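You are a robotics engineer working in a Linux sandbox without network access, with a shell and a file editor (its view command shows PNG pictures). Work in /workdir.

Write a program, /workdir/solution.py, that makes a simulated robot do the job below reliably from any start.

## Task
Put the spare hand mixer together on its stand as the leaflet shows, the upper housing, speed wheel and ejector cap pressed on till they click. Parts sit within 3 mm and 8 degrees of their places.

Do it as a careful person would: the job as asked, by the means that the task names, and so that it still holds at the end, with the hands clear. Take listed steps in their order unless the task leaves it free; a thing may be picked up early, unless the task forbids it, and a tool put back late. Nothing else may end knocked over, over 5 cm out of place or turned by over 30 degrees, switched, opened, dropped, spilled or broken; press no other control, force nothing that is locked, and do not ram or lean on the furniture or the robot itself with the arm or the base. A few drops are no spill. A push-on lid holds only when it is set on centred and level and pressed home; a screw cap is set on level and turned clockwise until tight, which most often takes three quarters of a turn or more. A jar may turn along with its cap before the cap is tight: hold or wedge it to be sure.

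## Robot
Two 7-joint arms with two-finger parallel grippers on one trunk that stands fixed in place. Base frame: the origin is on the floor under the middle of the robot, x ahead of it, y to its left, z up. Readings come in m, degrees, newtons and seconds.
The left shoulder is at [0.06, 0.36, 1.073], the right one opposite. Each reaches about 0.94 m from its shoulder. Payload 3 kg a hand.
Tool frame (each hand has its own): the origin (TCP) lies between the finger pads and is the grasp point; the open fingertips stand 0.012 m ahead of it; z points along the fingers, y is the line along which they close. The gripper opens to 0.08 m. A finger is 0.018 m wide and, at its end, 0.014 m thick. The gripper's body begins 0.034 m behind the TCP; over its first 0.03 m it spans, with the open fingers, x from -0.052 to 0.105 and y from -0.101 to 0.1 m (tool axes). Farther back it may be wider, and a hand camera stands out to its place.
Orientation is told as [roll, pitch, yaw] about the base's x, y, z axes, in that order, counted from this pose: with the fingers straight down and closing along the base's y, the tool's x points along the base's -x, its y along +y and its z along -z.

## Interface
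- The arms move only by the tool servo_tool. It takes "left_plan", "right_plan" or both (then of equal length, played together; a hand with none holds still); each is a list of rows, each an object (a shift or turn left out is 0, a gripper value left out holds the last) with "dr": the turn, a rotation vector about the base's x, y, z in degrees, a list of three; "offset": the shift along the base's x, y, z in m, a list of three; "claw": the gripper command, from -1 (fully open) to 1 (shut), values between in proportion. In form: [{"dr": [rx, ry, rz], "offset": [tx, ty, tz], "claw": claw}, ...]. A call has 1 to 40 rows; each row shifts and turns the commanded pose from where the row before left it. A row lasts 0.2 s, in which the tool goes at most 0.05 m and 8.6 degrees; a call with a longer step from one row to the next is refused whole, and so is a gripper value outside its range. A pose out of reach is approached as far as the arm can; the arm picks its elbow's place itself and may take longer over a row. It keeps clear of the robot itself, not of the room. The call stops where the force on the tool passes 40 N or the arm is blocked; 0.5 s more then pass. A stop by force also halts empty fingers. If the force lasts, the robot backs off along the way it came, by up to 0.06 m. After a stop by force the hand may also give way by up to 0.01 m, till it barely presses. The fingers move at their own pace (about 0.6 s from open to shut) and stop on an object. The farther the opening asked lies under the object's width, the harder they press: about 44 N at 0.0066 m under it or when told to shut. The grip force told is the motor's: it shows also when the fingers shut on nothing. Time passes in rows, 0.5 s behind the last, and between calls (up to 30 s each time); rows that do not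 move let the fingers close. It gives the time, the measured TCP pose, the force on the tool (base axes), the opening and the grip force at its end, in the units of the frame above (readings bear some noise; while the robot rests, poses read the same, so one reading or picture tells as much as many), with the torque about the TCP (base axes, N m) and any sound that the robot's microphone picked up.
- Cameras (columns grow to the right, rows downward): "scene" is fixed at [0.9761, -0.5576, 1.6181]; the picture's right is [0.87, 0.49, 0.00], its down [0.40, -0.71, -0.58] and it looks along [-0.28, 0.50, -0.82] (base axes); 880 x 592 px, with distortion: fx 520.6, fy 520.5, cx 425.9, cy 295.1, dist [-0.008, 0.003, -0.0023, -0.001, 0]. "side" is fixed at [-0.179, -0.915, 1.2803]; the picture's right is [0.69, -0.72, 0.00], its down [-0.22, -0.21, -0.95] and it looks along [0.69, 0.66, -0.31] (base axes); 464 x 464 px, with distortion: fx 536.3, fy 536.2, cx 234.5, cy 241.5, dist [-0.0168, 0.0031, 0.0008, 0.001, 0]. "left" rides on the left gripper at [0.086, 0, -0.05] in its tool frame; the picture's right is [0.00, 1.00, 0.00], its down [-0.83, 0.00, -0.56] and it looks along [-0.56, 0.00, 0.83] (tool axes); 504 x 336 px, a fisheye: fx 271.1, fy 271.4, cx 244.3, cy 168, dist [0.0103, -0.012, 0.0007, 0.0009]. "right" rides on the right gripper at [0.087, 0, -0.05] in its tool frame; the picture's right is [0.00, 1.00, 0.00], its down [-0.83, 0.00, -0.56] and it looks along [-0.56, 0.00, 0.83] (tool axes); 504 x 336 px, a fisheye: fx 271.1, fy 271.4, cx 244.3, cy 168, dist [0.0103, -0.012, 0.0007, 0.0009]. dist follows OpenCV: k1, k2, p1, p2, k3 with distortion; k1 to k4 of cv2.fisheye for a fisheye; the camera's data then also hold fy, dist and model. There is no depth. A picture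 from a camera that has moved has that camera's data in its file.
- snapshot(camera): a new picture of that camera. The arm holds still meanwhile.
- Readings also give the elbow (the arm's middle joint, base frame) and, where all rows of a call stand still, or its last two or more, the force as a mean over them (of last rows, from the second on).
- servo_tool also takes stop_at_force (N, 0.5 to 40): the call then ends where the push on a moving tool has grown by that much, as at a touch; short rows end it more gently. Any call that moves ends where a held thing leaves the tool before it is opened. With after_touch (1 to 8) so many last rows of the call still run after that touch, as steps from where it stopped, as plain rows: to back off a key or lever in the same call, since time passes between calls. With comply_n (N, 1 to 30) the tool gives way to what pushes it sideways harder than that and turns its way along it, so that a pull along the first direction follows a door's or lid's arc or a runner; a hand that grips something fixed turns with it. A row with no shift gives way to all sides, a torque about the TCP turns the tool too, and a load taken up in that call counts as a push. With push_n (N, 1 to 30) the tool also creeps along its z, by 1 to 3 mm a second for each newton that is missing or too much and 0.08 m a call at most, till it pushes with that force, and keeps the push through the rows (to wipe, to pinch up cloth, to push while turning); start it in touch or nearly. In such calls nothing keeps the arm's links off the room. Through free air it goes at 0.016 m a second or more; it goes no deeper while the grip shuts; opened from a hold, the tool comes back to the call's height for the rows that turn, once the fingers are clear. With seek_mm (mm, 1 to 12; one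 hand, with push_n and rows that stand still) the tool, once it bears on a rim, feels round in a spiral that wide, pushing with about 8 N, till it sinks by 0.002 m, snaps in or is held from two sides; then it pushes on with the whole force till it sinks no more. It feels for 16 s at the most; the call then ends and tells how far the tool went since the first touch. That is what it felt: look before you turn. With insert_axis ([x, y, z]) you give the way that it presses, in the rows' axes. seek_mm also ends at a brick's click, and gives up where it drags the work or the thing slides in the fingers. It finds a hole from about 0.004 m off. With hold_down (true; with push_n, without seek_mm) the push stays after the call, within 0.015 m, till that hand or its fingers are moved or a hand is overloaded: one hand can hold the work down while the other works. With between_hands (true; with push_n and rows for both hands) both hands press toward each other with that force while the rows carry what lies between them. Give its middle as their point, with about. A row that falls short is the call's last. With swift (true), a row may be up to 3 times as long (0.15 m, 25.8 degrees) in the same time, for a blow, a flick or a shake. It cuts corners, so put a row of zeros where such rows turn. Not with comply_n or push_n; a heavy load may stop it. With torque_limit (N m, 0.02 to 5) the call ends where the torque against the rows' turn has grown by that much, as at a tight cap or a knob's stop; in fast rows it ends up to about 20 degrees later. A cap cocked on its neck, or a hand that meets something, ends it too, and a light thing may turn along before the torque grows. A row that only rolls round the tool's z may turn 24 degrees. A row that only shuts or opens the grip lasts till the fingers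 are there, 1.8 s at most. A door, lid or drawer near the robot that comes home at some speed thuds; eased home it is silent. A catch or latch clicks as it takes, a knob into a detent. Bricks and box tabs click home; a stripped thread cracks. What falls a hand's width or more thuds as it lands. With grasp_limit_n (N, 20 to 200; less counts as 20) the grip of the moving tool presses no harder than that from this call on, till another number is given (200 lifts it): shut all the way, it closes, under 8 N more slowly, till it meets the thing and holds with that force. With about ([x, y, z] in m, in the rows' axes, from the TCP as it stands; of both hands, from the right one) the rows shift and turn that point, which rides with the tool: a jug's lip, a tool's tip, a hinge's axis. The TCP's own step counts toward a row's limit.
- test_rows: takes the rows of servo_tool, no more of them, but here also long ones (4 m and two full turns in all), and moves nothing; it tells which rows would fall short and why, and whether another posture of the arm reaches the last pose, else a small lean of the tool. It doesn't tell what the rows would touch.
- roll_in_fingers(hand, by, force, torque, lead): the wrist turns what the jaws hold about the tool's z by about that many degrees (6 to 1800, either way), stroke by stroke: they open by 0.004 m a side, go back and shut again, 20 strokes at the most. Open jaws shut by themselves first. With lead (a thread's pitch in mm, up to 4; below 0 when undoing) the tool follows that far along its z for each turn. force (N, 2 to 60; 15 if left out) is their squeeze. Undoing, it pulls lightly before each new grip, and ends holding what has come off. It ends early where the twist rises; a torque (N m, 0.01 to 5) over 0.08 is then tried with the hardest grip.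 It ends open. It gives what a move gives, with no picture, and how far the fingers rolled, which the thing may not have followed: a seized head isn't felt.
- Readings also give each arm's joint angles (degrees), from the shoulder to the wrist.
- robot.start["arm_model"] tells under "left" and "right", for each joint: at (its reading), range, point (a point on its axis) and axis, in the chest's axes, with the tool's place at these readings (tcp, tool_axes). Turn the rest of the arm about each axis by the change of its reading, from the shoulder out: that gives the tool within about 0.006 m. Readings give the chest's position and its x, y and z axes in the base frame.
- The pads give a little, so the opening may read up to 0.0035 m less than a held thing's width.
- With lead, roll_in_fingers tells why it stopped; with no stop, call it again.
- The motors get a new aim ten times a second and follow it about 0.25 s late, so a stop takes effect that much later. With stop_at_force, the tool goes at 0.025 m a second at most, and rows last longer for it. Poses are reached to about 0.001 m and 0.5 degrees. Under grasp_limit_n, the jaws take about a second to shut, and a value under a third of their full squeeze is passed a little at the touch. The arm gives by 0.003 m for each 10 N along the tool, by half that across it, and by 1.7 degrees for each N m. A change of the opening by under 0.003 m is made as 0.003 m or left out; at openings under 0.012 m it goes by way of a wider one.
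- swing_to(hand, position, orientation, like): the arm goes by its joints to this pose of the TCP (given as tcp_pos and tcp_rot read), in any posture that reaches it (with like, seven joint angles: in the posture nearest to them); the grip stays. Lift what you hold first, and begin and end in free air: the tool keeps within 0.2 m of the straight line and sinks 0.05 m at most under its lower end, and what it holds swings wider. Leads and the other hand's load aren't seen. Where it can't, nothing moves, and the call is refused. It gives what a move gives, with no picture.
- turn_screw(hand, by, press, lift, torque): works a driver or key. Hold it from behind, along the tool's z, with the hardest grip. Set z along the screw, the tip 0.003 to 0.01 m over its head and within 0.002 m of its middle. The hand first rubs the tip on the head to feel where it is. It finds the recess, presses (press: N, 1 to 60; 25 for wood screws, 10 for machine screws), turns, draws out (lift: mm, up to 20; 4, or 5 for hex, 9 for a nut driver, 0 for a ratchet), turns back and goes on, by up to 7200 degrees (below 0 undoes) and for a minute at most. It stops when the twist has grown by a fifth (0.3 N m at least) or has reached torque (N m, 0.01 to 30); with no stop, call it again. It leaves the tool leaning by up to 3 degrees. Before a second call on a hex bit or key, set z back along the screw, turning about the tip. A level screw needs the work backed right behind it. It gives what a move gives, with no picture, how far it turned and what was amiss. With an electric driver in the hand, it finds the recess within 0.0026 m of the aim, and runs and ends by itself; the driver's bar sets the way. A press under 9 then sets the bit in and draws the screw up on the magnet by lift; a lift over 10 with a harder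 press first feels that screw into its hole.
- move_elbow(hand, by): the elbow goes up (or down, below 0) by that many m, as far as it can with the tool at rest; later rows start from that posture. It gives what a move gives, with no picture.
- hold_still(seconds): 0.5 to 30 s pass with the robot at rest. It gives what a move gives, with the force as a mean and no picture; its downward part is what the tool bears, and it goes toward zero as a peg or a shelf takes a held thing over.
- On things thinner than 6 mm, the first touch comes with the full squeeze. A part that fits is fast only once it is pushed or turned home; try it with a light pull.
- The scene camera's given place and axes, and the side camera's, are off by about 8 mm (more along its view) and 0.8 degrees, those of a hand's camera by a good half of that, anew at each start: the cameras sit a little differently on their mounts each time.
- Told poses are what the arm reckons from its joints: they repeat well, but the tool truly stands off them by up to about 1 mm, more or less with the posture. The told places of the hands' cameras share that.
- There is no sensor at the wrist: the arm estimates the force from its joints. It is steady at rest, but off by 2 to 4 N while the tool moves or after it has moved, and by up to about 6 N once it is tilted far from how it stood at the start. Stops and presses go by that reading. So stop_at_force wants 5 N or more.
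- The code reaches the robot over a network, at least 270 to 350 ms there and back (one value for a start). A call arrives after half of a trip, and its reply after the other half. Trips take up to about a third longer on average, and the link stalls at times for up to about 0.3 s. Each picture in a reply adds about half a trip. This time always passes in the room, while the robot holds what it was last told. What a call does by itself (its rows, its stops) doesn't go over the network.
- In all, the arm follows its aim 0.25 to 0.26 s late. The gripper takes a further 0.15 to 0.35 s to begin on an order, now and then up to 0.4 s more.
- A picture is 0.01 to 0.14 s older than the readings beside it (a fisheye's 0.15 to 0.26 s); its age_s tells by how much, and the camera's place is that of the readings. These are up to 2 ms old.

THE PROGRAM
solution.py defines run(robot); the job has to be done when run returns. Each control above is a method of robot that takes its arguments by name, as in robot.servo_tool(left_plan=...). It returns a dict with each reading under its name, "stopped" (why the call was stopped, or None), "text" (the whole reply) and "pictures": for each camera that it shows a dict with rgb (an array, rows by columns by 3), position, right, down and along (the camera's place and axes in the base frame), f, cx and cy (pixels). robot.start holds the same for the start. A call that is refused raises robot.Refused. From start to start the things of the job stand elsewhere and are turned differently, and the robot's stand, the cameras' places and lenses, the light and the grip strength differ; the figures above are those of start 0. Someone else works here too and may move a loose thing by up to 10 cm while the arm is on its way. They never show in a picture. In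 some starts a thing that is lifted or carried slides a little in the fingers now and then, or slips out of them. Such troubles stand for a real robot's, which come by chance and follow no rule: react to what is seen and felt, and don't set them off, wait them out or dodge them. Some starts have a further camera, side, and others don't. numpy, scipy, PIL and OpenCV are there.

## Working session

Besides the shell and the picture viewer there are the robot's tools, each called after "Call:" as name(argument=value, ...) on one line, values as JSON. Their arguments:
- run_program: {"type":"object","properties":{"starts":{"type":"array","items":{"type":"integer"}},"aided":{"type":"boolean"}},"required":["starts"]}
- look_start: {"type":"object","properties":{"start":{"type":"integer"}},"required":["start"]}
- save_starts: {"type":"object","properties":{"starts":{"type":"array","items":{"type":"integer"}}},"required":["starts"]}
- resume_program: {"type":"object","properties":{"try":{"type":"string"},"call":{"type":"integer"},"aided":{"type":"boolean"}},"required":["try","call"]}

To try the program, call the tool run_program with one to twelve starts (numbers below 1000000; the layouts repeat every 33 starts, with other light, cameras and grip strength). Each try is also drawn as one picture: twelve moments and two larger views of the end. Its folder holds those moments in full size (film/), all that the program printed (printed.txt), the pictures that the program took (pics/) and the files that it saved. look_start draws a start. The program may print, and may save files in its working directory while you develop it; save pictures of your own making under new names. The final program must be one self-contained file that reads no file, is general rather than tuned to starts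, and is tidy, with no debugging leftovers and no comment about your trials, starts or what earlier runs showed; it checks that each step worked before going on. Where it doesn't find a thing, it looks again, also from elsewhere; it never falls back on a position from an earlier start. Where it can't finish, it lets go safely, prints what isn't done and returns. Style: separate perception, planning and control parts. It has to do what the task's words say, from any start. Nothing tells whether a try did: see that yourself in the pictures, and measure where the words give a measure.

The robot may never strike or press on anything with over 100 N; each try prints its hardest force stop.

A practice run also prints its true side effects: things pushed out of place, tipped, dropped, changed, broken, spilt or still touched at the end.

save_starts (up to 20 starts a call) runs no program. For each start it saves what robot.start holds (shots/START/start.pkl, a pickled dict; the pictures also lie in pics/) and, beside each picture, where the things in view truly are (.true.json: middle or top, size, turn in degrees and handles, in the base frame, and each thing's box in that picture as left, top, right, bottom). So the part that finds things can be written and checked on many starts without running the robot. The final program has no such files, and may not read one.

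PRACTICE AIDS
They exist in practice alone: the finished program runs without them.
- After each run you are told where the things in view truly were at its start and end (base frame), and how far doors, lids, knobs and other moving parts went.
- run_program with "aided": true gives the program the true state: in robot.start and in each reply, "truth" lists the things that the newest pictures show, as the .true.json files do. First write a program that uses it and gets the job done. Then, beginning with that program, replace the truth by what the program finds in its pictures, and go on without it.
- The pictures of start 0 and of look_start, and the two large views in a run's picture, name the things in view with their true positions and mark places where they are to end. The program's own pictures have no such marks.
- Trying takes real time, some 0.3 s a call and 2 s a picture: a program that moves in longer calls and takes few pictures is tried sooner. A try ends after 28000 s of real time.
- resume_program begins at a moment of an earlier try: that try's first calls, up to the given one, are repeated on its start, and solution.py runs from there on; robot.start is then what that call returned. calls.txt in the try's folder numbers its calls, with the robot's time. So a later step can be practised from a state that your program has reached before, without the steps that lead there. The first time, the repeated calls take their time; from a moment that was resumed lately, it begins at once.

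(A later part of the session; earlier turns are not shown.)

```bash
cd /workdir && cat src/h_plan.py
```

```text
# ======================================================================================
# Planning
# ======================================================================================


class Step(NamedTuple):
    """One part's place in the assembly."""
    kind: Kind
    parent: Kind
    place: tuple            # of its origin on the parent
    entry: float            # the height over the seat at which it meets its pocket, pin or lip
    fall: float = 0.0       # how far over the seat it may be let go, where the fingers cannot follow it
    clicks: bool = False

    @property
    def seat(self):
        return shift(*self.place)

    def holds(self, pose):
        """Tells whether a pose on the parent is this seat, as nearly as a picture can show."""
        far, angle = self.kind.offset(pose, self.seat)
        if self.kind is BEATER:
            return far < 10 and lean(pose) < 9 and pose[2, 3] < self.seat[2, 3] + 4
        return far < 5 and angle < max(6, 250 / self.kind.shape.radius)


STEPS = [
    Step(LOWER, STAND, (-16, 0, 20), 8.0),
    Step(MOTOR, LOWER, (0, 0, 4), 10.7, fall=7),
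    Step(WHEEL, LOWER, (-50, 17.5, 6), 10.8, fall=6),
    Step(WHEEL, LOWER, (-50, -17.5, 6), 10.8, fall=6),
    Step(BRUSH, LOWER, (33.5, 19.5, 4), 10.7, fall=7),
    Step(BRUSH, LOWER, (33.5, -19.5, 4), 10.7, fall=7),
    Step(SWITCH, LOWER, (74, 0, 4), 11.6, fall=7),
    Step(YOKE, LOWER, (-50, 0, 38), 11.6, fall=3),
    Step(SPRING, YOKE, (0, 0, 8.5), 15.5, fall=7),
    Step(UPPER, LOWER, (0, 0, 27.6), 6.2, clicks=True),
    Step(CAP, UPPER, (-56, 0, 94), 8.7, clicks=True),
    Step(DIAL, UPPER, (-20, 0, 94), 7.8, clicks=True),
    Step(BEATER, STAND, (102, 28, 20), 25.6, fall=12),
    Step(BEATER, STAND, (102, -28, 20), 25.6, fall=12),
]

# What a grasp is good for: to set the part in, to pass it to the other hand, to put it down in a
# better way, or just to get it away from where it is.
TO_SEAT, TO_PASS, TO_MOVE, TO_FREE = "seat", "pass", "move", "free"


class Grasp(NamedTuple):
    pose: np.ndarray        # of the tool, in the part's frame
    width: float
    cost: float
    use: str = TO_SEAT
    spare: float = 15.0     # how much wider the fingers are on their way to it

    @property
    def approach_opening(self):
        return min(80.0, self.width + self.spare)

    @property
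    def release_opening(self):
        return min(80.0, self.width + 8)


def pinches(points, yaws, width, tilts=(0, -8, 8, -15, 15, -22, 22, -30, 30), cost=0.0, use=TO_SEAT, depth=0.0):
    """Grasps of a width at these points, so deep on the pads; the first point and tilt are liked best."""
    return [Grasp(pointing(*point, yaw, tilt) @ shift(z=-depth), width,
                  cost + 0.2 * (point != points[0]) + (tilt - tilts[0]) ** 2 / 500, use)
            for point in points for yaw in yaws for tilt in tilts]


STEM_YAWS = (0, -10, 10, -20, 20)
GRASPS = {
    LOWER: pinches([(-5, -38, 30), (-20, -38, 30), (-5, 38, 30), (-20, 38, 30)], (0, 180), 6.5),
    MOTOR: pinches([(0, 0, 38)], (0, 180), 44),
    WHEEL: pinches([(0, 0, 35.5)], (0,), 13),
    BRUSH: pinches([(0, 0, 38.5), (-2.5, 0, 38.5), (2.5, 0, 38.5)], (0,), 14)
    + pinches([(0, 0, 38.5)], (90,), 12, cost=0.5),
    SWITCH: pinches([(0, 0, 36), (-2.5, 0, 36), (2.5, 0, 36)], (0,), 26) + pinches([(0, 0, 36)], (90,), 12, cost=0.5),
    YOKE: pinches([(0, 0, 14.5), (0, 0, 16)], (90,), 18),
    SPRING: pinches([(0, 0, 17)], (0,), 13),
    UPPER: pinches([(5, 0, 86), (-10, 0, 86), (25, 0, 86)], (180,), 26) + pinches([(5, 0, 86)], (0,), 26, cost=2),
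    CAP: pinches([(0, 0, 15), (0, 0, 16.5)], (0,), 17.8),
    DIAL: pinches([(0, 0, 14.5), (0, 0, 16)], (0,), 21),
    BEATER: pinches([(0, 0, 112)], (0,), 45, (50, 42, 58, 70, 80, 90), use=TO_PASS)
    + pinches([(0, 0, 108)], (45,), 33, (70, 58, 80, 90), cost=6, use=TO_PASS, depth=13)
    + pinches([(0, 0, 50)], STEM_YAWS, 6, (-90, -85))
    + pinches([(0, 0, 50), (0, 0, 58)], STEM_YAWS, 6, (-90, -85), cost=3, depth=5),
}

# Where each part can be pinched, however it lies: points between two faces, the line's yaw and the width.
PINCH_SITES = {
    LOWER: [([(x, y, 26) for x in (-5, -25, 20) for y in (-38, 38)], 0, 6.5)],
    MOTOR: [([(0, 0, 20), (0, 0, 30)], 0, 44), ([(0, -14, 5), (0, 14, 5)], 90, 26)],
    WHEEL: [([(0, 0, 27)], 0, 13), ([(0, 0, 16)], 0, 28.8), ([(0, 0, 38), (0, 0, 4)], 0, 8)],
    BRUSH: [([(0, 0, z) for z in (26, 18, 31, 8)], yaw, width) for yaw, width in ((0, 14), (90, 12))],
    SWITCH: [([(0, 0, z) for z in (24, 17, 29, 8)], yaw, width) for yaw, width in ((0, 26), (90, 12))],
    YOKE: [([(0, y, 4) for y in (0, -12, 12, -23, 23)], 90, 18), ([(0, 0, 4), (-5, 0, 4), (5, 0, 4)], 0, 56),
           ([(0, 0, 18)], 0, 6.9)],
    SPRING: [([(0, 0, 8), (0, 0, 11), (0, 0, 5)], 0, 13)],
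    UPPER: [([(5, 0, 82), (-25, 0, 82), (30, 0, 82)], 0, 26), ([(-56.75, 0, 60), (56, 0, 60)], 90, 25.5)],
    CAP: [([(0, 0, 7.5), (0, 0, 10)], 0, 17.8)],
    DIAL: [([(0, 0, 6), (0, 0, 8)], 0, 21)],
    BEATER: [*(([(0, 0, 60), (0, 0, 42)], yaw, 6) for yaw in range(0, 90, 15)), ([(0, 0, 106)], 0, 45.6),
             *(([(side, side, 106)], 45, 33) for side in (-10.6, 10.6))],
}

# How far off upright a part may be let go without toppling.
STEADY = {WHEEL: 2, BRUSH: 8, SWITCH: 8, SPRING: 24, LOWER: 8, UPPER: 33, MOTOR: 20, YOKE: 24, CAP: 27, DIAL: 33}

ON_PADS = [(x, z, (x * x + z * z) / 25) for x, z in ((0, 2), (0, 6), (-5, 7), (5, 7), (-6.5, 8.3), (6.5, 8.3))]
REGRASP_COST = 25.0
MEETING_PLACE = np.array([690.0, 40.0])     # where both hands reach well


def square_grasps(part):
    """Pinches from all round, on all of the pads, that serve to put the part down in a better way."""
    grasps, spun = [], np.array([part.placed() @ spin for spin in part.kind.spins])
    for points, yaw, width in PINCH_SITES[part.kind]:
        for point, side, tilt in product(points, (0, 180) if part.kind.period == 360 else (0,), range(0, 360, 8)):
            pose = pointing(*point, yaw + side, tilt)
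            if np.any((spun @ pose)[:, 2, 2] < -0.5):
                grasps += [Grasp(pose @ shift(-x, 0, -z), width, 0.5 * (point != points[0]) + cost, TO_MOVE)
                           for x, z, cost in ON_PADS]
    return grasps


def skew_grasps(part):
    """Pinches that do not lie square on the part, to get it out of a corner or from the end of the reach."""
    kind, grasps, back = part.kind, [], inverse(part.placed())
    for yaw, tilt, roll in product(range(0, 360, 15), (0, -15, 15, -30, 30), (0, -10, 10, -20, 20)):
        hand = back @ pointing(0, 0, 0, yaw, tilt) @ turn(x=roll)
        for points, line, width in PINCH_SITES[kind]:
            across = max(abs(hand[:3, 1] @ (spin @ turn(z=line))[:3, 1]) for spin in kind.spins)
            skew = np.degrees(np.arccos(min(across, 1)))
            for point, (x, z, cost) in product(points if skew < 42 else (), ON_PADS[1:4]):
                hand[:3, 3] = point
                pose = hand @ shift(-x, 0, -z)
                cloud = apply(inverse(pose), kind.shape.cloud)
                between = cloud[(np.abs(cloud[:, 0]) < 9) & (np.abs(cloud[:, 2] - 3) < 9) & (np.abs(cloud[:, 1]) < width + 8), 1]
                if len(between) and abs(between.max() + between.min()) < 6 and np.ptp(between) < 70:
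                    grasps.append(Grasp(pose, max(width, np.ptp(between)), cost + 4 + skew / 2, TO_FREE))
    return grasps


def hand_boxes(opening, width=None):
    """The low and high corners of boxes round the hand; with a width, the fingers' way to it is included."""
    inner, outer = (opening if width is None else width) / 2, opening / 2
    finger = np.array([[[-9, inner, -6], [9, outer + 14, 12.5]], [[-9.5, inner + 8, -15], [9.5, outer + 19, -6]],
                       [[-10, inner + 9, -25], [10, outer + 23, -15]], [[-11, inner + 11, -34], [11, outer + 27, -25]]])
    body = [[[-32, -102, -110], [32, 102, -34]], [[-53, -30, -90], [-32, 30, -44]], [[32, -25, -100], [96, 25, -48]],
            [[96, -25, -100], [106, 25, -56]], [[-50, -50, -260], [50, 50, -110]]]
    return np.concatenate([finger, np.sort(finger * [1, -1, 1], axis=1), body])


def load_box(kind, pose):
    """A box round a part that has this pose in the hand."""
    points = apply(pose, kind.shape.cloud)
    return np.array([[points.min(axis=0), points.max(axis=0)]])


def hand_body(tool, opening):
    """A hand as an obstacle for the other."""
    shape = Shape(2.5)
    for low, high in hand_boxes(opening):
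        shape.box(*(high - low)[:2], low[2], high[2], shift(*(high + low)[:2] / 2))
    return Body(Kind("hand", shape, []), tool)


def gap(tool, boxes, body, horizon=20.0):
    """The distance from the boxes to the body, up to the horizon; below 0 where they cut into it."""
    shape, local, least = body.kind.shape, inverse(tool) @ body.placed(), horizon
    middle = apply(local, shape.middle)
    near = np.linalg.norm(middle - np.clip(middle, boxes[:, 0], boxes[:, 1]), axis=1) < shape.radius + horizon
    points = local[:3, :3] @ shape.cloud.T + local[:3, 3:] if near.any() else None
    for low, high in boxes[near]:
        close = points[:, (points[2] > low[2] - least - 20) & (points[2] < high[2] + max(least, 0))]
        outside = np.maximum(low[:, None] - close, close - high[:, None])
        distances = np.linalg.norm(np.maximum(outside, 0), axis=0) + np.minimum(outside.max(axis=0), 0)
        least = distances.min(initial=least)
    return least


def lowest(tool, boxes):
    """The height of each box's lowest corner."""
    return tool[2, 3] + (boxes * tool[2, :3]).min(axis=1).sum(axis=1)


def too_low(tool, boxes, level):
    """How far the hand has to rise for its fingers, and with more room its body, to be clear of the level."""
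    heights = lowest(tool, boxes) - level
    return max(0.8 - heights.min(), 6 - heights[8:].min())


def crowding(tool, boxes, bodies, room):
    """The cost of having less than so much room round the boxes; infinite where they would touch."""
    cost = 0.0
    for body in bodies:
        free = gap(tool, boxes, body, room)
        if free < 0.3:
            return np.inf
        cost += 4 * (1 - free / room) ** 2
    return cost


def next_probe(probes):
    """Where a hole most likely is, from rows of x, y and the height at which the part stopped there."""
    probes = np.array(probes)
    grid = np.mgrid[-6:6.1:0.5, -6:6.1:0.5].reshape(2, -1).T
    far = np.linalg.norm(grid[:, None] - probes[:, :2], axis=2)
    misfits = []
    for chamfer in (0.0, 3.0):
        rim = probes[:, 2] - np.minimum(far, chamfer)
        misfits.append(2 * np.log1p((rim - np.median(rim, axis=1, keepdims=True)) ** 2 / 0.2).sum(axis=1))
    cost = np.minimum(*misfits) + np.sum(grid ** 2, axis=1) / 4
    return grid[np.argmin(np.where(far.min(axis=1) > (1.2 if len(probes) < 4 else 0.7), cost, np.inf))]


class Linkage:
    """An arm's joints, to tell in what posture and how easily it reaches a pose."""

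    EASY = np.array([0.0, 35, 0, 95, 0, 50, -45])
    STRAIGHT_ELBOW = 36.0

    def __init__(self, model, chest):
        self.at, self.limits = np.array(model["at"], float), np.array(model["range"], float)
        self.limits[3, 0] = self.STRAIGHT_ELBOW
        self.side = np.sign(model["point"][0][1])
        self.points, self.axes = apply(chest, 1000 * np.array(model["point"])), unit(model["axis"]) @ chest[:3, :3].T
        self.tool = shift(*apply(chest, 1000 * np.array(model["tcp"])))
        self.tool[:3, :3] = Rotation.from_matrix(chest[:3, :3] @ np.transpose(model["tool_axes"])).as_matrix()

    def forward(self, joints):
        """The tool's poses, and the joints' points and axes, for rows of joint angles."""
        poses, points, axes = np.tile(np.eye(4), (len(joints), 1, 1)), [], []
        for point, axis, change in zip(self.points, self.axes, (joints - self.at).T):
            points.append(poses[:, :3, :3] @ point + poses[:, :3, 3])
            axes.append(poses[:, :3, :3] @ axis)
            poses[:, :3, :3] = poses[:, :3, :3] @ Rotation.from_rotvec(np.outer(change, axis), degrees=True).as_matrix()
            poses[:, :3, 3] = points[-1] - poses[:, :3, :3] @ point
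        return poses @ self.tool, np.stack(points, axis=1), np.stack(axes, axis=1)

    def solve(self, goals):
        """Joint angles for these poses, and a cost of the strain in each that is infinite out of reach."""
        goals = np.array(goals)
        joints = np.tile(self.EASY, (len(goals), 1))
        joints[:, 0] = np.degrees(np.arctan2(*(goals[:, :2, 3] - self.points[0, :2]).T[::-1]))
        twist = self.forward(joints)[0][:, :3, :3].transpose(0, 2, 1) @ goals[:, :3, :3]
        joints[:, 6] += np.degrees(np.arctan2(twist[:, 1, 0] - twist[:, 0, 1], twist[:, 0, 0] + twist[:, 1, 1]))
        for _ in range(30):
            poses, points, axes = self.forward(joints)
            twist = Rotation.from_matrix(goals[:, :3, :3] @ poses[:, :3, :3].transpose(0, 2, 1)).as_rotvec()
            error = np.c_[goals[:, :3, 3] - poses[:, :3, 3], 200 * twist]
            slopes = np.concatenate([np.cross(axes, poses[:, None, :3, 3] - points), 200 * axes], axis=2)
            normal = slopes.transpose(0, 2, 1) @ slopes + 200 * np.eye(6)
            step = np.degrees(slopes @ np.linalg.solve(normal, error[..., None]))[..., 0]
            joints += step * np.minimum(1, 15 / np.abs(step).max(axis=1, keepdims=True).clip(1e-9))
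            joints[:, :6] = np.clip(joints[:, :6], *self.limits[:6].T)
        joints[:, 6] = wrap(joints[:, 6] - self.limits[6].mean()) + self.limits[6].mean()
        margins = np.minimum(joints - self.limits[:, 0], self.limits[:, 1] - joints)
        strain = 10 * np.sum(np.maximum(0, 1 - margins / [35, 25, 35, 35, 35, 40, 60]) ** 2, axis=1)
        reached = (np.linalg.norm(error, axis=1) < 1) & np.all(margins > [10, 8, 10, 10, 10, 10, 20], axis=1)
        reached &= self.side * goals[:, 1, 2] < 0.85    # fingers that point outward need the elbow across the trunk
        return joints, np.where(reached, strain, np.inf)


class Choice(NamedTuple):
    """A tool pose at which to take or to leave a part."""
    cost: float
    tool: np.ndarray = None
    grasp: Grasp = None
    fall: float = 0.0

    def dearer(self, cost):
        return self._replace(cost=self.cost + cost)


def cheapest(choices, appraise, slack=0.0, most=np.inf):
    """The best of the choices after an appraisal that can only add to their costs.

    The search ends when nothing better by the slack is left, or when the most choices have passed.
    """
    passed = [Choice(np.inf)]
    for choice in sorted(choices, key=lambda c: c.cost):
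        if choice.cost + slack >= passed[0].cost or len(passed) > most:
            break
        choice = appraise(choice)
        if choice.cost < np.inf:
            passed = sorted([*passed, choice], key=lambda c: c.cost)
    return passed[0]


def stances(kind, grasp):
    """The ways to put a part down with this grasp, at the origin of a bare table; upright ones cost least."""
    def lowered(pose, cost):
        tool = shift(*-apply(pose, kind.shape.middle)[:2], -np.min(kind.shape.cloud @ pose[2, :3])) @ pose @ grasp.pose
        fall = max(0.0, too_low(tool, boxes, 0) + 0.5)
        return Choice(cost + fall + 4 * (1 + tool[2, 2]), shift(z=fall) @ tool, grasp, fall)

    line, boxes, choices = unit(grasp.pose[:3, 1] * [1, 1, 0]), hand_boxes(grasp.release_opening), []
    for rest in {sign * rest for rest in kind.rests for sign in (-1, 1)}:
        steady = 15 if rest else STEADY[kind]
        for share in np.linspace(-1, 1, 7):
            choice = lowered(turn(*line * (rest + share * steady)), abs(rest) / 4 + 4 * share ** 2)
            if choice.tool[2, 2] < -0.5 and choice.fall <= min(steady / 3, 5):
                choices.append(choice)
    anyhow = FINGERS_DOWN @ inverse(grasp.pose)
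    anyhow[:3, 3] = 0
    return sorted([*choices, lowered(anyhow, 40)], key=lambda choice: choice.cost)


class Planner:
    """Chooses grasps, postures and ways for one arm."""

    HOVER = 45.0    # how far behind a grasp the hand stops to look

    def __init__(self, bench, linkage):
        self.bench, self.linkage = bench, linkage
        self.failures = []      # tool poses at which something went wrong

    def bad_luck(self, tool):
        """The cost of trying again much as the arm has tried in vain."""
        return sum(12 for failure in self.failures
                   if distance(tool, failure) < 50 and np.linalg.norm(difference(tool, failure)[3:]) < 20)

    def others(self, *parts):
        return [body for body in self.bench.bodies if body not in parts and not body.held]

    def reachable(self, choices):
        """The choices that the arm reaches with its hand and wrist clear, the strain added to their costs."""
        level = self.bench.level
        choices = [choice for choice in choices if choice.tool[2, 2] < 0.15
                   and too_low(choice.tool, hand_boxes(choice.grasp.width if choice.grasp else 30), level) < 0]
        if not choices:
            return []
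        joints, strains = self.linkage.solve([choice.tool for choice in choices])
        wrists = self.linkage.forward(joints)[1][:, 5]
        room = np.minimum(KDTree(self.bench.cloud()[::4]).query(wrists, distance_upper_bound=100)[0],
                          wrists[:, 2] - level)
        return [choice.dearer(strain + self.bad_luck(choice.tool)) for choice, strain, free in zip(choices, strains, room)
                if strain < np.inf and free > 70]

    def appraise_taking(self, part, choice, others):
        """Adds the cost of the crowding, with the fingers as far open as there is room for."""
        def crowded(option):
            opening, width = option.grasp.approach_opening, option.grasp.width
            boxes = hand_boxes(opening, width)
            if (too_low(option.tool, boxes, self.bench.level) > 0 or gap(option.tool, hand_boxes(opening), part, 1) < 0
                    or option.grasp.use in (TO_MOVE, TO_FREE) and gap(option.tool, hand_boxes(width + 4), part, 1) < 0):
                return Choice(np.inf)
            cost = crowding(option.tool, boxes, others, 12)
            if cost < np.inf:
                cost += crowding(option.tool @ shift(z=-self.HOVER), boxes, others, 6)
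            return option.dearer(cost)

        return cheapest([choice, choice._replace(grasp=choice.grasp._replace(spare=8.0)).dearer(5)], crowded)

    def take(self, part, grasps, sequel, hands=()):
        """The best tool pose to take the part; sequel tells the cost of going on with a grasp."""
        def appraise(choice):
            cost = sequel(choice.grasp)
            return self.appraise_taking(part, choice.dearer(cost), others) if cost < np.inf else Choice(np.inf)

        others, choices, spun = [*self.others(part), *hands], [], [part.placed() @ spin for spin in part.kind.spins]
        for grasp in grasps:
            for tool in (pose @ grasp.pose for pose in spun[:1 if grasp.use == TO_FREE else None]):
                if grasp.use in (TO_SEAT, TO_PASS):
                    choices.append(Choice(grasp.cost, tool, grasp))
                elif tool[2, 2] < -0.5 and abs(tool[2, 1]) < 0.6:
                    choices.append(Choice(REGRASP_COST + grasp.cost + 4 * (1 + tool[2, 2]) + 8 * abs(tool[2, 1]), tool, grasp))
        return cheapest(self.reachable(choices), appraise, 0.5)

    def leavings(self, step, grasps):
        """The tool poses at which the arm can set the step's part in with these grasps."""
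        spun = [self.bench.goal(step) @ spin for spin in step.kind.spins]
        return self.reachable(Choice(0.0, pose @ grasp.pose, grasp) for grasp in grasps for pose in spun)

    def leave(self, step, leavings):
        """The best of the leavings, each at the best height to let go."""
        others = self.others(*self.bench.loose(step.kind))

        def crowded(choice):
            boxes = hand_boxes(choice.grasp.release_opening, choice.grasp.width)
            return choice.dearer(crowding(shift(z=choice.fall) @ choice.tool, boxes, others, 4))

        falls = np.linspace(0, step.fall, int(np.ceil(step.fall / 1.5)) + 1)
        return cheapest([choice._replace(fall=fall).dearer(0.5 * fall) for choice in leavings for fall in falls], crowded)

    def sequel(self, step):
        """A function that tells what it costs to go on with the step once a grasp is made."""
        leavings, known = self.leavings(step, [grasp for grasp in GRASPS[step.kind] if grasp.use == TO_SEAT]), {}

        def appraise(grasp):
            if grasp.use in (TO_MOVE, TO_FREE):
                return stances(step.kind, grasp)[0].cost
            if grasp.use == TO_PASS:
                return np.inf if leavings else 0.0
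            return self.leave(step, [choice for choice in leavings if choice.grasp is grasp]).cost

        def cost(grasp):
            key = grasp.use, grasp.pose.tobytes()
            if key not in known:
                known[key] = appraise(grasp)
            return known[key]

        return cost

    def put_down(self, part, grasp, near, outlook):
        """The best tool pose to put a held part on the table; outlook tells what it costs to take it up from there."""
        grasp, level = grasp._replace(pose=inverse(part.pose)), self.bench.level
        spots = np.mgrid[WORK_AREA[0, 0] + 75:790:25, WORK_AREA[0, 1] + 150:WORK_AREA[1, 1] - 130:25].reshape(2, -1).T
        room = KDTree(self.bench.cloud()[::4, :2]).query(spots)[0]
        costs = np.linalg.norm(spots - near, axis=1) / 80 + np.abs(spots[:, 0] - 660) / 40 + 400 / (room + 1)
        places = []
        for index in np.argsort(costs):
            if len(places) < 12 and all(np.linalg.norm(spots[index] - spots[other]) > 60 for other in places):
                places.append(index)
        ways = [way.dearer(6 * rank) for rank, way in enumerate(stances(part.kind, grasp)[:3])]
        choices = [way._replace(tool=shift(*spots[index], level) @ turn(z=yaw) @ way.tool).dearer(costs[index])
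                   for index in places for yaw in range(0, 360, 30) for way in ways]
        boxes = np.concatenate([hand_boxes(grasp.release_opening, grasp.width), load_box(part.kind, part.pose)])

        def appraise(choice):
            ghost = Body(part.kind, choice.tool @ part.pose)
            if apply(ghost.pose, part.kind.shape.cloud)[:, 0].min() < WORK_AREA[0, 0] + 25:
                return Choice(np.inf)
            cost = sum(crowding(choice.tool @ shift(z=-back), boxes, self.others(), 25) for back in (0, self.HOVER))
            return choice.dearer(cost + min(outlook(ghost), 100)) if cost < np.inf else Choice(np.inf)

        return cheapest(self.reachable(choices), appraise, 12, 16)

    def viewpoint(self, target, far, avoid=()):
        """A tool pose from which the camera looks down on the target past the fingers, from about so far."""
        choices = []
        for factor, yaw, tilt in product((1, 1.25, 1.6), range(-90, 91, 30), (0, -15, 15)):
            tool = pointing(*target, yaw, tilt) @ shift(0.5 * factor * far - 86, 0, 50 - 0.866 * factor * far)
            if all(angle_between(tool[:3, 0], other[:3, 0]) > 45 for other in avoid):
                choices.append(Choice(4 * (factor - 1) + abs(yaw) / 60 + abs(tilt) / 30, tool))
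        choices = [choice for choice in choices if too_low(choice.tool, hand_boxes(30), self.bench.level + 55) < 0]
        return cheapest(self.reachable(choices),
                        lambda choice: choice.dearer(3 * crowding(choice.tool, hand_boxes(30), self.others(), 25))).tool

    def route(self, joints, start, goal, boxes, floor, hands=()):
        """Poses from start to goal: up, across as low as is clear and over the floor, and down."""
        aim = self.linkage.solve([goal])[0][0]
        count = int(max(distance(start, goal) / 20, np.abs(aim - joints).max() / 4)) + 3
        shares = (1 - np.cos(np.linspace(0, np.pi, count))) / 2
        across = self.linkage.forward(joints + np.outer(shares, aim - joints))[0]
        first, last = (np.r_[0, 0, 0, difference(*pair)[3:]] for pair in ((start, across[0]), (goal, across[-1])))
        across = np.array([nudged(pose, first + share * (last - first)) for pose, share in zip(across, shares)])
        bodies = [*self.others(), *hands]
        for height in np.arange(min(start[2, 3], goal[2, 3]), self.bench.level + 330, 12):
            ends = [np.r_[pose[:2, 3], max(pose[2, 3], height)] for pose in (start, goal)]
            across[:, :3, 3] = ends[0] + np.outer(shares, ends[1] - ends[0])
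            if (all(lowest(pose, boxes).min() > floor for pose in across)
                    and all(gap(pose, boxes, body, 15) >= 15 for pose in across for body in bodies)):
                break
        return [across[0], *across, across[-1], goal]


class Strategy:
    """Chooses which hand takes a part and how, with a view to the step that it is for."""

    def __init__(self, bench, planners, step):
        self.bench, self.planners = bench, planners
        self.sequels = {hand: planner.sequel(step) for hand, planner in planners.items()}

    def taking(self, part, tiers=3):
        """The hand and its choice: a grasp that serves the step if there is a good one, else a makeshift."""
        options = []
        for source, good_enough in ((lambda part: GRASPS[part.kind], 30), (square_grasps, 75), (skew_grasps, 0))[:tiers]:
            grasps = source(part)
            options += [(hand, planner.take(part, grasps, self.sequels[hand])) for hand, planner in self.planners.items()]
            best = min(options, key=lambda option: option[1].cost)
            if best[1].cost < good_enough:
                break
        return best

    def outlook(self, ghost):
        """What it costs, over what it must, to take up a part that is let go in this pose and comes to rest."""
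        kind = ghost.kind
        rest = min(kind.rests, key=lambda rest: abs(rest - lean(ghost.pose)))
        pose = turn(*unit(np.cross(UP, ghost.pose[:3, 2])) * (rest - lean(ghost.pose))) @ ghost.pose
        pose[:3, 3] = ghost.pose[:3, 3]
        lying = rest != kind.rests[0]
        cost = self.taking(Body(kind, kind.laid(pose, self.bench.level)), 2 if lying else 1)[1].cost
        return cost - REGRASP_COST - 5 if cost > REGRASP_COST + 5 and lying else cost

    def meeting(self, giver, taker, part, opening):
        """Where a hand is to hold a beater, which has this pose in it, so that the other can take it best."""
        def appraise(choice):
            hand = hand_body(choice.tool, opening)
            return choice.dearer(self.planners[taker].take(Body(part.kind, choice.tool @ part.pose), GRASPS[part.kind],
                                                           self.sequels[taker], [hand]).cost)

        place = shift(*MEETING_PLACE, self.bench.level + 170)
        choices = [Choice(abs(yaw) / 20, place @ turn(z=yaw - 86) @ inverse(part.pose)) for yaw in range(-60, 61, 15)]
        return cheapest(self.planners[giver].reachable(choices), appraise, 5).tool
```

```bash
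cd /workdir && cat src/i_control.py src/j_job.py | head -330
```

```text
# ======================================================================================
# Control
# ======================================================================================


class Setback(Exception):
    """Something did not go as planned; the step is taken up again from what is seen."""


class Failure(Exception):
    """The job cannot go on."""


class Link:
    """The robot's latest readings, and the calls that renew them."""

    def __init__(self, robot):
        self.robot, self.reading = robot, robot.start
        self.clicked = False    # whether a catch has been heard since this was last cleared

    def call(self, control, **arguments):
        try:
            self.reading = getattr(self.robot, control)(**arguments)
        except self.robot.Refused as refusal:
            raise Setback(f"a move was refused: {refusal}") from refusal
        heard = self.reading["text"].partition("heard:")[2].partition("\n")[0]
        self.clicked |= "snap" in heard or "click" in heard
        return self.reading["stopped"]

    def tool(self, hand):
        pose = shift(*1000 * np.array(self.reading[hand + "_tcp_pos"]))
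        pose[:3, :3] = Rotation.from_euler("xyz", self.reading[hand + "_tcp_rot"], degrees=True).as_matrix()
        return pose @ FINGERS_DOWN

    @property
    def tools(self):
        return {hand: self.tool(hand) for hand in ("left", "right")}


class Arm:
    """Moves one hand, and takes pictures with its camera."""

    TOUCH = 7.0     # N
    STILL = {"offset": [0.0, 0.0, 0.0]}

    def __init__(self, link, hand, bench):
        self.link, self.hand, self.bench = link, hand, bench
        start = link.robot.start
        chest = shift(*1000 * np.array(start["chest position"]))
        chest[:3, :3] = np.transpose(start["chest axes"])
        self.planner = Planner(bench, Linkage(start["arm_model"][hand], chest))
        self.camera = Camera(start["pictures"][hand], hand, self.pose)
        self.rest = pointing(430, 430 if hand == "left" else -430, bench.level + 280)
        self.load = self.grasp = None

    @property
    def pose(self):
        return self.link.tool(self.hand)

    @property
    def opening(self):
        return 1000 * self.link.reading[self.hand + "_gripper_width"]

    @property
    def joints(self):
        return np.array(self.link.reading[self.hand + "_joint angles"])

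    def look(self):
        picture = self.link.robot.snapshot(camera=self.hand)["pictures"][self.hand]
        return View(picture, self.camera, self.link.tools, self.opening)

    def servo(self, rows, **options):
        stopped = self.link.call("servo_tool", **{self.hand + "_plan": rows}, **options)
        self.check_load("left the tool" in (stopped or ""))
        return stopped

    def check_load(self, gone=False):
        """Raises a setback if the part is out of the fingers, or hangs in them in another way than before."""
        if self.load and (gone or self.opening < self.grasp.width - max(3.5, 0.3 * self.grasp.width)):
            name = self.load.kind.name
            self.link.call("servo_tool", **{self.hand + "_plan": [{"claw": 1.0}, self.STILL, self.STILL]})
            if self.opening < 2:
                self.bench.lose(self.load, self.link.tools)
                self.load = None
            self.grasp = self.grasp._replace(width=self.opening, use=TO_FREE)
            raise Setback(f"the {name} has slipped in the fingers" if self.load else f"the {name} has slipped out")

    def follow(self, poses, pace=40.0, opening=None, rest=0, **options):
        """Moves through the poses by at most pace mm a row, from where the tool is; tells why it stopped."""
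        rows = []
        for start, end in zip([self.pose, *poses], poses):
            step = difference(end, start)
            count = int(max(np.linalg.norm(step[:3]) / pace, np.linalg.norm(step[3:]) / 7.5)) + 1
            rows += [{"offset": list(step[:3] / count / 1000), "dr": list(step[3:] / count)} for _ in range(count)]
        rows += [self.STILL] * rest
        if opening is not None:
            rows[0]["claw"] = 1 - opening / 40
        for first in range(0, len(rows), 40):
            stopped = self.servo(rows[first:first + 40], **options)
            if stopped:
                return stopped
        return None

    def set_opening(self, opening):
        self.servo([{"claw": 1 - opening / 40}])

    def travel(self, goal, opening=None, hands=()):
        """Goes to a pose in free air, over whatever stands in between, and comes to rest."""
        boxes = hand_boxes(max(self.opening, opening or 0))
        if self.load:
            boxes = np.concatenate([boxes, load_box(self.load.kind, self.load.pose)])
        for _ in range(2):
            if np.linalg.norm(difference(goal, self.pose)[[0, 1, 3, 4, 5]]) < 15:
                poses = [goal]
            else:
                far = np.linalg.norm((goal - self.pose)[:2, 3]) > 80 and not self.load
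                floor = self.bench.level + (115 if far else 20)
                poses = self.planner.route(self.joints, self.pose, goal, boxes, floor, hands)
            stopped = self.follow(poses, 35, opening, rest=3)
            if stopped:
                break
            if np.linalg.norm(difference(goal, self.pose)) < 4:
                return
        self.planner.failures.append(goal)
        raise Setback(f"the {self.hand} hand did not get to where it was sent ({stopped or 'out of reach'})")

    def settle(self, goal, pace=10.0):
        """Goes straight to a pose close by, to within the arm's fineness."""
        for _ in range(3):
            if self.follow([goal], pace, rest=2):
                raise Setback(f"the {self.hand} hand met something")
            if np.linalg.norm(difference(goal, self.pose)) < 0.8:
                break

    def feel(self, goal, pace=2.0, expected=np.inf):
        """Goes slowly toward a pose until it touches, and tells how far it has left to go.

        The force reading is rough, so a touch that comes sooner than expected has to come twice.
        """
        way, short = unit(goal[:3, 3] - self.pose[:3, 3]), np.inf
        for _ in range(3):
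            self.follow([shift(*way * (way @ (goal - self.pose)[:3, 3])) @ self.pose], pace, rest=1,
                        stop_at_force=self.TOUCH)
            before, short = short, way @ (goal - self.pose)[:3, 3]
            if short < expected or short > before - 1.5:
                break
            self.follow([shift(*-3 * way) @ self.pose], rest=1)
        return short

    def lift(self, height, pace=12.0):
        if self.follow([shift(z=height) @ self.pose], pace, rest=3):
            raise Setback(f"the {self.hand} hand was held back")

    def back_away(self, way=45.0):
        self.follow([self.pose @ shift(z=-way)], 12, rest=3)

    def press(self, force):
        """Pushes straight down with this force for a moment."""
        self.servo([self.STILL] * 12, push_n=force, insert_axis=[0, 0, -1])
        self.servo([self.STILL] * 2)

    def take(self, part, grasp, target):
        """Goes in along the fingers and shuts them on the part, which they centre and square."""
        self.settle(target @ shift(z=-22))
        short = self.feel(target, 4, 2.5)
        trace("at part", short, difference(self.pose, target))  # DEV
        if short > 2.5:
            self.planner.failures.append(target)
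            self.back_away()
            raise Setback(f"the fingers met something over the {part.kind.name}")
        self.set_opening(0)
        found, (less, more) = self.opening, {TO_MOVE: (5, 4), TO_FREE: (80, 6)}.get(grasp.use, (3.3, 2))
        if not max(2, grasp.width - less) < found < grasp.width + more:
            self.planner.failures.append(target)
            self.set_opening(grasp.approach_opening)
            self.back_away()
            raise Setback(f"the fingers shut to {found:.1f} mm on the {part.kind.name}, not {grasp.width:.1f} mm")
        actual = inverse(self.pose) @ part.placed(self.link.tools)
        ideal = min((inverse(spin @ grasp.pose) for spin in part.kind.spins[:1 if grasp.use == TO_FREE else None]),
                    key=lambda pose: np.linalg.norm(difference(pose, actual)))
        offset = difference(actual @ inverse(ideal), np.eye(4)) * [1, 0, 1, 0, 1, 0]
        part.pose, part.carrier, part.height = nudged(np.eye(4), offset) @ inverse(grasp.pose), self.hand, None
        self.load, self.grasp = part, grasp._replace(width=found)
        trace("gripped", found, grasp.width, offset)  # DEV

    def release(self):
        """Lets go, and backs away along the fingers."""
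        part, self.load = self.load, None
        part.pose, part.carrier = part.placed(self.link.tools), None
        self.set_opening(self.grasp.release_opening)
        self.back_away()

    def park(self):
        if distance(self.pose, self.rest) > 20:
            self.travel(self.rest)


class Job:
    """Takes the steps of the leaflet in turn, and checks each."""

    ROUNDS = 9      # how often a part may be taken up for one step
    PROBES = 14

    def __init__(self, robot):
        self.link, self.bench = Link(robot), Bench()
        self.arms = {hand: Arm(self.link, hand, self.bench) for hand in ("left", "right")}
        self.left, self.right = self.arms.values()
        self.seated = {}        # the part of each step that is done

    def other(self, arm):
        return self.right if arm is self.left else self.left

    def steps_left(self):
        return [step for step in STEPS if step not in self.seated]

    def strategy(self, step):
        return Strategy(self.bench, {hand: arm.planner for hand, arm in self.arms.items()}, step)

    # ---- Looking ----

    def survey(self):
        """Finds everything on the table, and the cameras' true places on the hands."""
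        bench, start = self.bench, self.link.robot.start
        first = [View(start["pictures"][hand], arm.camera, self.link.tools, arm.opening) for hand, arm in self.arms.items()]
        for view in first:
            view.learn_table()
            find_mount(view)
        views = {}
        for arm, places in ((self.left, [(600, 180, 220, 0, 0), (700, 220, 210, 0, 12)]),
                            (self.right, [(600, -380, 200, 0, 5), (560, -120, 220, 0, 12), (600, -230, 220, 0, 0)])):
            views[arm] = []
            for x, y, height, yaw, tilt in places:
                arm.travel(pointing(x, y, bench.level + height, yaw, tilt), opening=10)
                views[arm].append(arm.look())
            if arm is self.left:
                arm.park()
        for _ in range(2):
            bench.bodies.clear()
            anchors = [bench.discover(views[self.right][1:], STAND), bench.discover(views[self.left], BOARD)]
            if None in anchors:
                raise Failure("the stand or the drying board is not to be seen")
            bench.calibrate(first + views[self.left] + views[self.right], anchors)
        trace("level", bench.level, [arm.camera.pose[:3, 3] for arm in self.arms.values()])  # DEV
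        bench.discover(views[self.right], LEAFLET)
        trace("leaflet", bench.dbg)  # DEV
        for kind in sorted((step.kind for step in STEPS), key=lambda kind: -kind.shape.radius):
            near = anchors[1].centre() if kind in BOARD_WARE else anchors[0].centre() - [100, 100, 0]
            if not bench.discover(views[self.left if kind in (LOWER, *BOARD_WARE) else self.right], kind):
                trace("NOT FOUND", kind.name, bench.dbg)  # DEV
                if not bench.discover(self.look_round(near, 220, 2), kind):
                    bench.missing.append(Body(kind, shift(*near)))

    def look_round(self, target, far, count=3):
        """Pictures of a place from several sides, with the hand that is nearer to it."""
        arm, views = self.left if target[1] > 40 else self.right, []
        self.other(arm).park()
        for _ in range(count):
            tool = arm.planner.viewpoint(target, far, [view.tools[arm.hand] for view in views])
            if tool is not None:
                arm.travel(tool, 10)
                views.append(arm.look())
        return views

    def suspects(self, part, seats):
        """The spots at which a missing part may be: where it was, then what shows farther and farther off."""
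        last = part.centre()
        for seat in seats:
            if np.linalg.norm((seat - part.pose)[:2, 3]) < 30:
                yield apply(seat, part.kind.shape.middle)
        if self.bench.bears(part):
            yield last
        places = product(np.linspace(*WORK_AREA[:, 0], 5)[1::2], np.linspace(*WORK_AREA[:, 1], 9)[1::2])
        for place in [last[:2], *sorted(map(np.array, places), key=lambda place: np.linalg.norm(place - last[:2]))]:
            views = self.look_round(np.r_[place, self.bench.level], 280)
            if len(views) > 1:
                spots = self.bench.traces(views, part.kind, place, 200)
                trace("traces", place, np.array(spots[:4]))  # DEV
                yield from spots[:3]

    def search(self, part):
        """Finds a missing part, however it lies; if it sits in its place, its step is done."""
        kind, bench, tried, finds = part.kind, self.bench, [], [(0.0, None, None)]
        steps = [step for step in self.steps_left() if step.kind is kind and bench.all(step.parent)]
        seats = [bench.goal(step) for step in steps]
        for spot in self.suspects(part, seats):
            if all(np.linalg.norm(spot - other) > 0.4 * kind.shape.radius for other in tried):
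                tried.append(spot)
                views = self.look_round(spot, 150 + min(1.2 * kind.shape.radius, 120))
                near = [pose for pose in (part.pose, *seats)
                        if np.linalg.norm(apply(pose, kind.shape.middle) - spot) < kind.shape.radius]
                if views:
                    finds.append((*bench.retrieve(views, kind, spot, near), views))
                    trace("retrieve", spot, bench.dbg, *finds[-1][:2])  # DEV
                if finds[-1][0] >= kind.sure:
                    break
        value, body, views = max(finds, key=worth)
        if value < kind.sure - 0.1:
            raise Failure(f"the {kind.name} is not to be found")
        bench.regain(part, body)
        for step in steps:
            parent = bench.all(step.parent)[0]
            if distance(body.pose, bench.goal(step)) < 12 and (self.link.clicked or not step.clicks):
                fit([(view, parent) for view in views], [parent.believe(SETTLED)], bench.bodies, (3, 2))
                if step.holds(inverse(parent.placed()) @ body.pose):
                    self.note_seated(step, body)

    def inspect(self, step):
        """Looks at the mixer, corrects the pose of the step's parent, and tells whether all is still in place."""
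        parent, target = self.bench.all(step.parent)[0], self.bench.goal(step)[:3, 3]
        for view in self.look_round(target, 170, 1):
            self.bench.refit(view, parent, SETTLED)
            trace("parent", self.bench.dbg, parent)  # DEV
            for done, part in list(self.seated.items()):
                shows = Edges(view, part, self.bench.bodies).in_sight > 0.3
                if shows and done in self.seated and done.kind is not LOWER and not done.clicks:
                    self.confirm(view, done, Bench.DOUBTFUL)
        return not self.bench.missing

    def confirm(self, view, step, sure):
        """Checks a seated part in a picture; if it does not show in its place, it counts as missing."""
        part = self.seated[step]
        value = self.bench.refit(view, part, SEATED)
        trace("  confirm", step.kind.name, value, difference(part.pose, step.seat), part)  # DEV
        if value > sure and step.holds(part.pose):
            part.pose = part.resting_pose()
            return
        for done, other in list(self.seated.items()):
            if part in (other, other.carrier):
```

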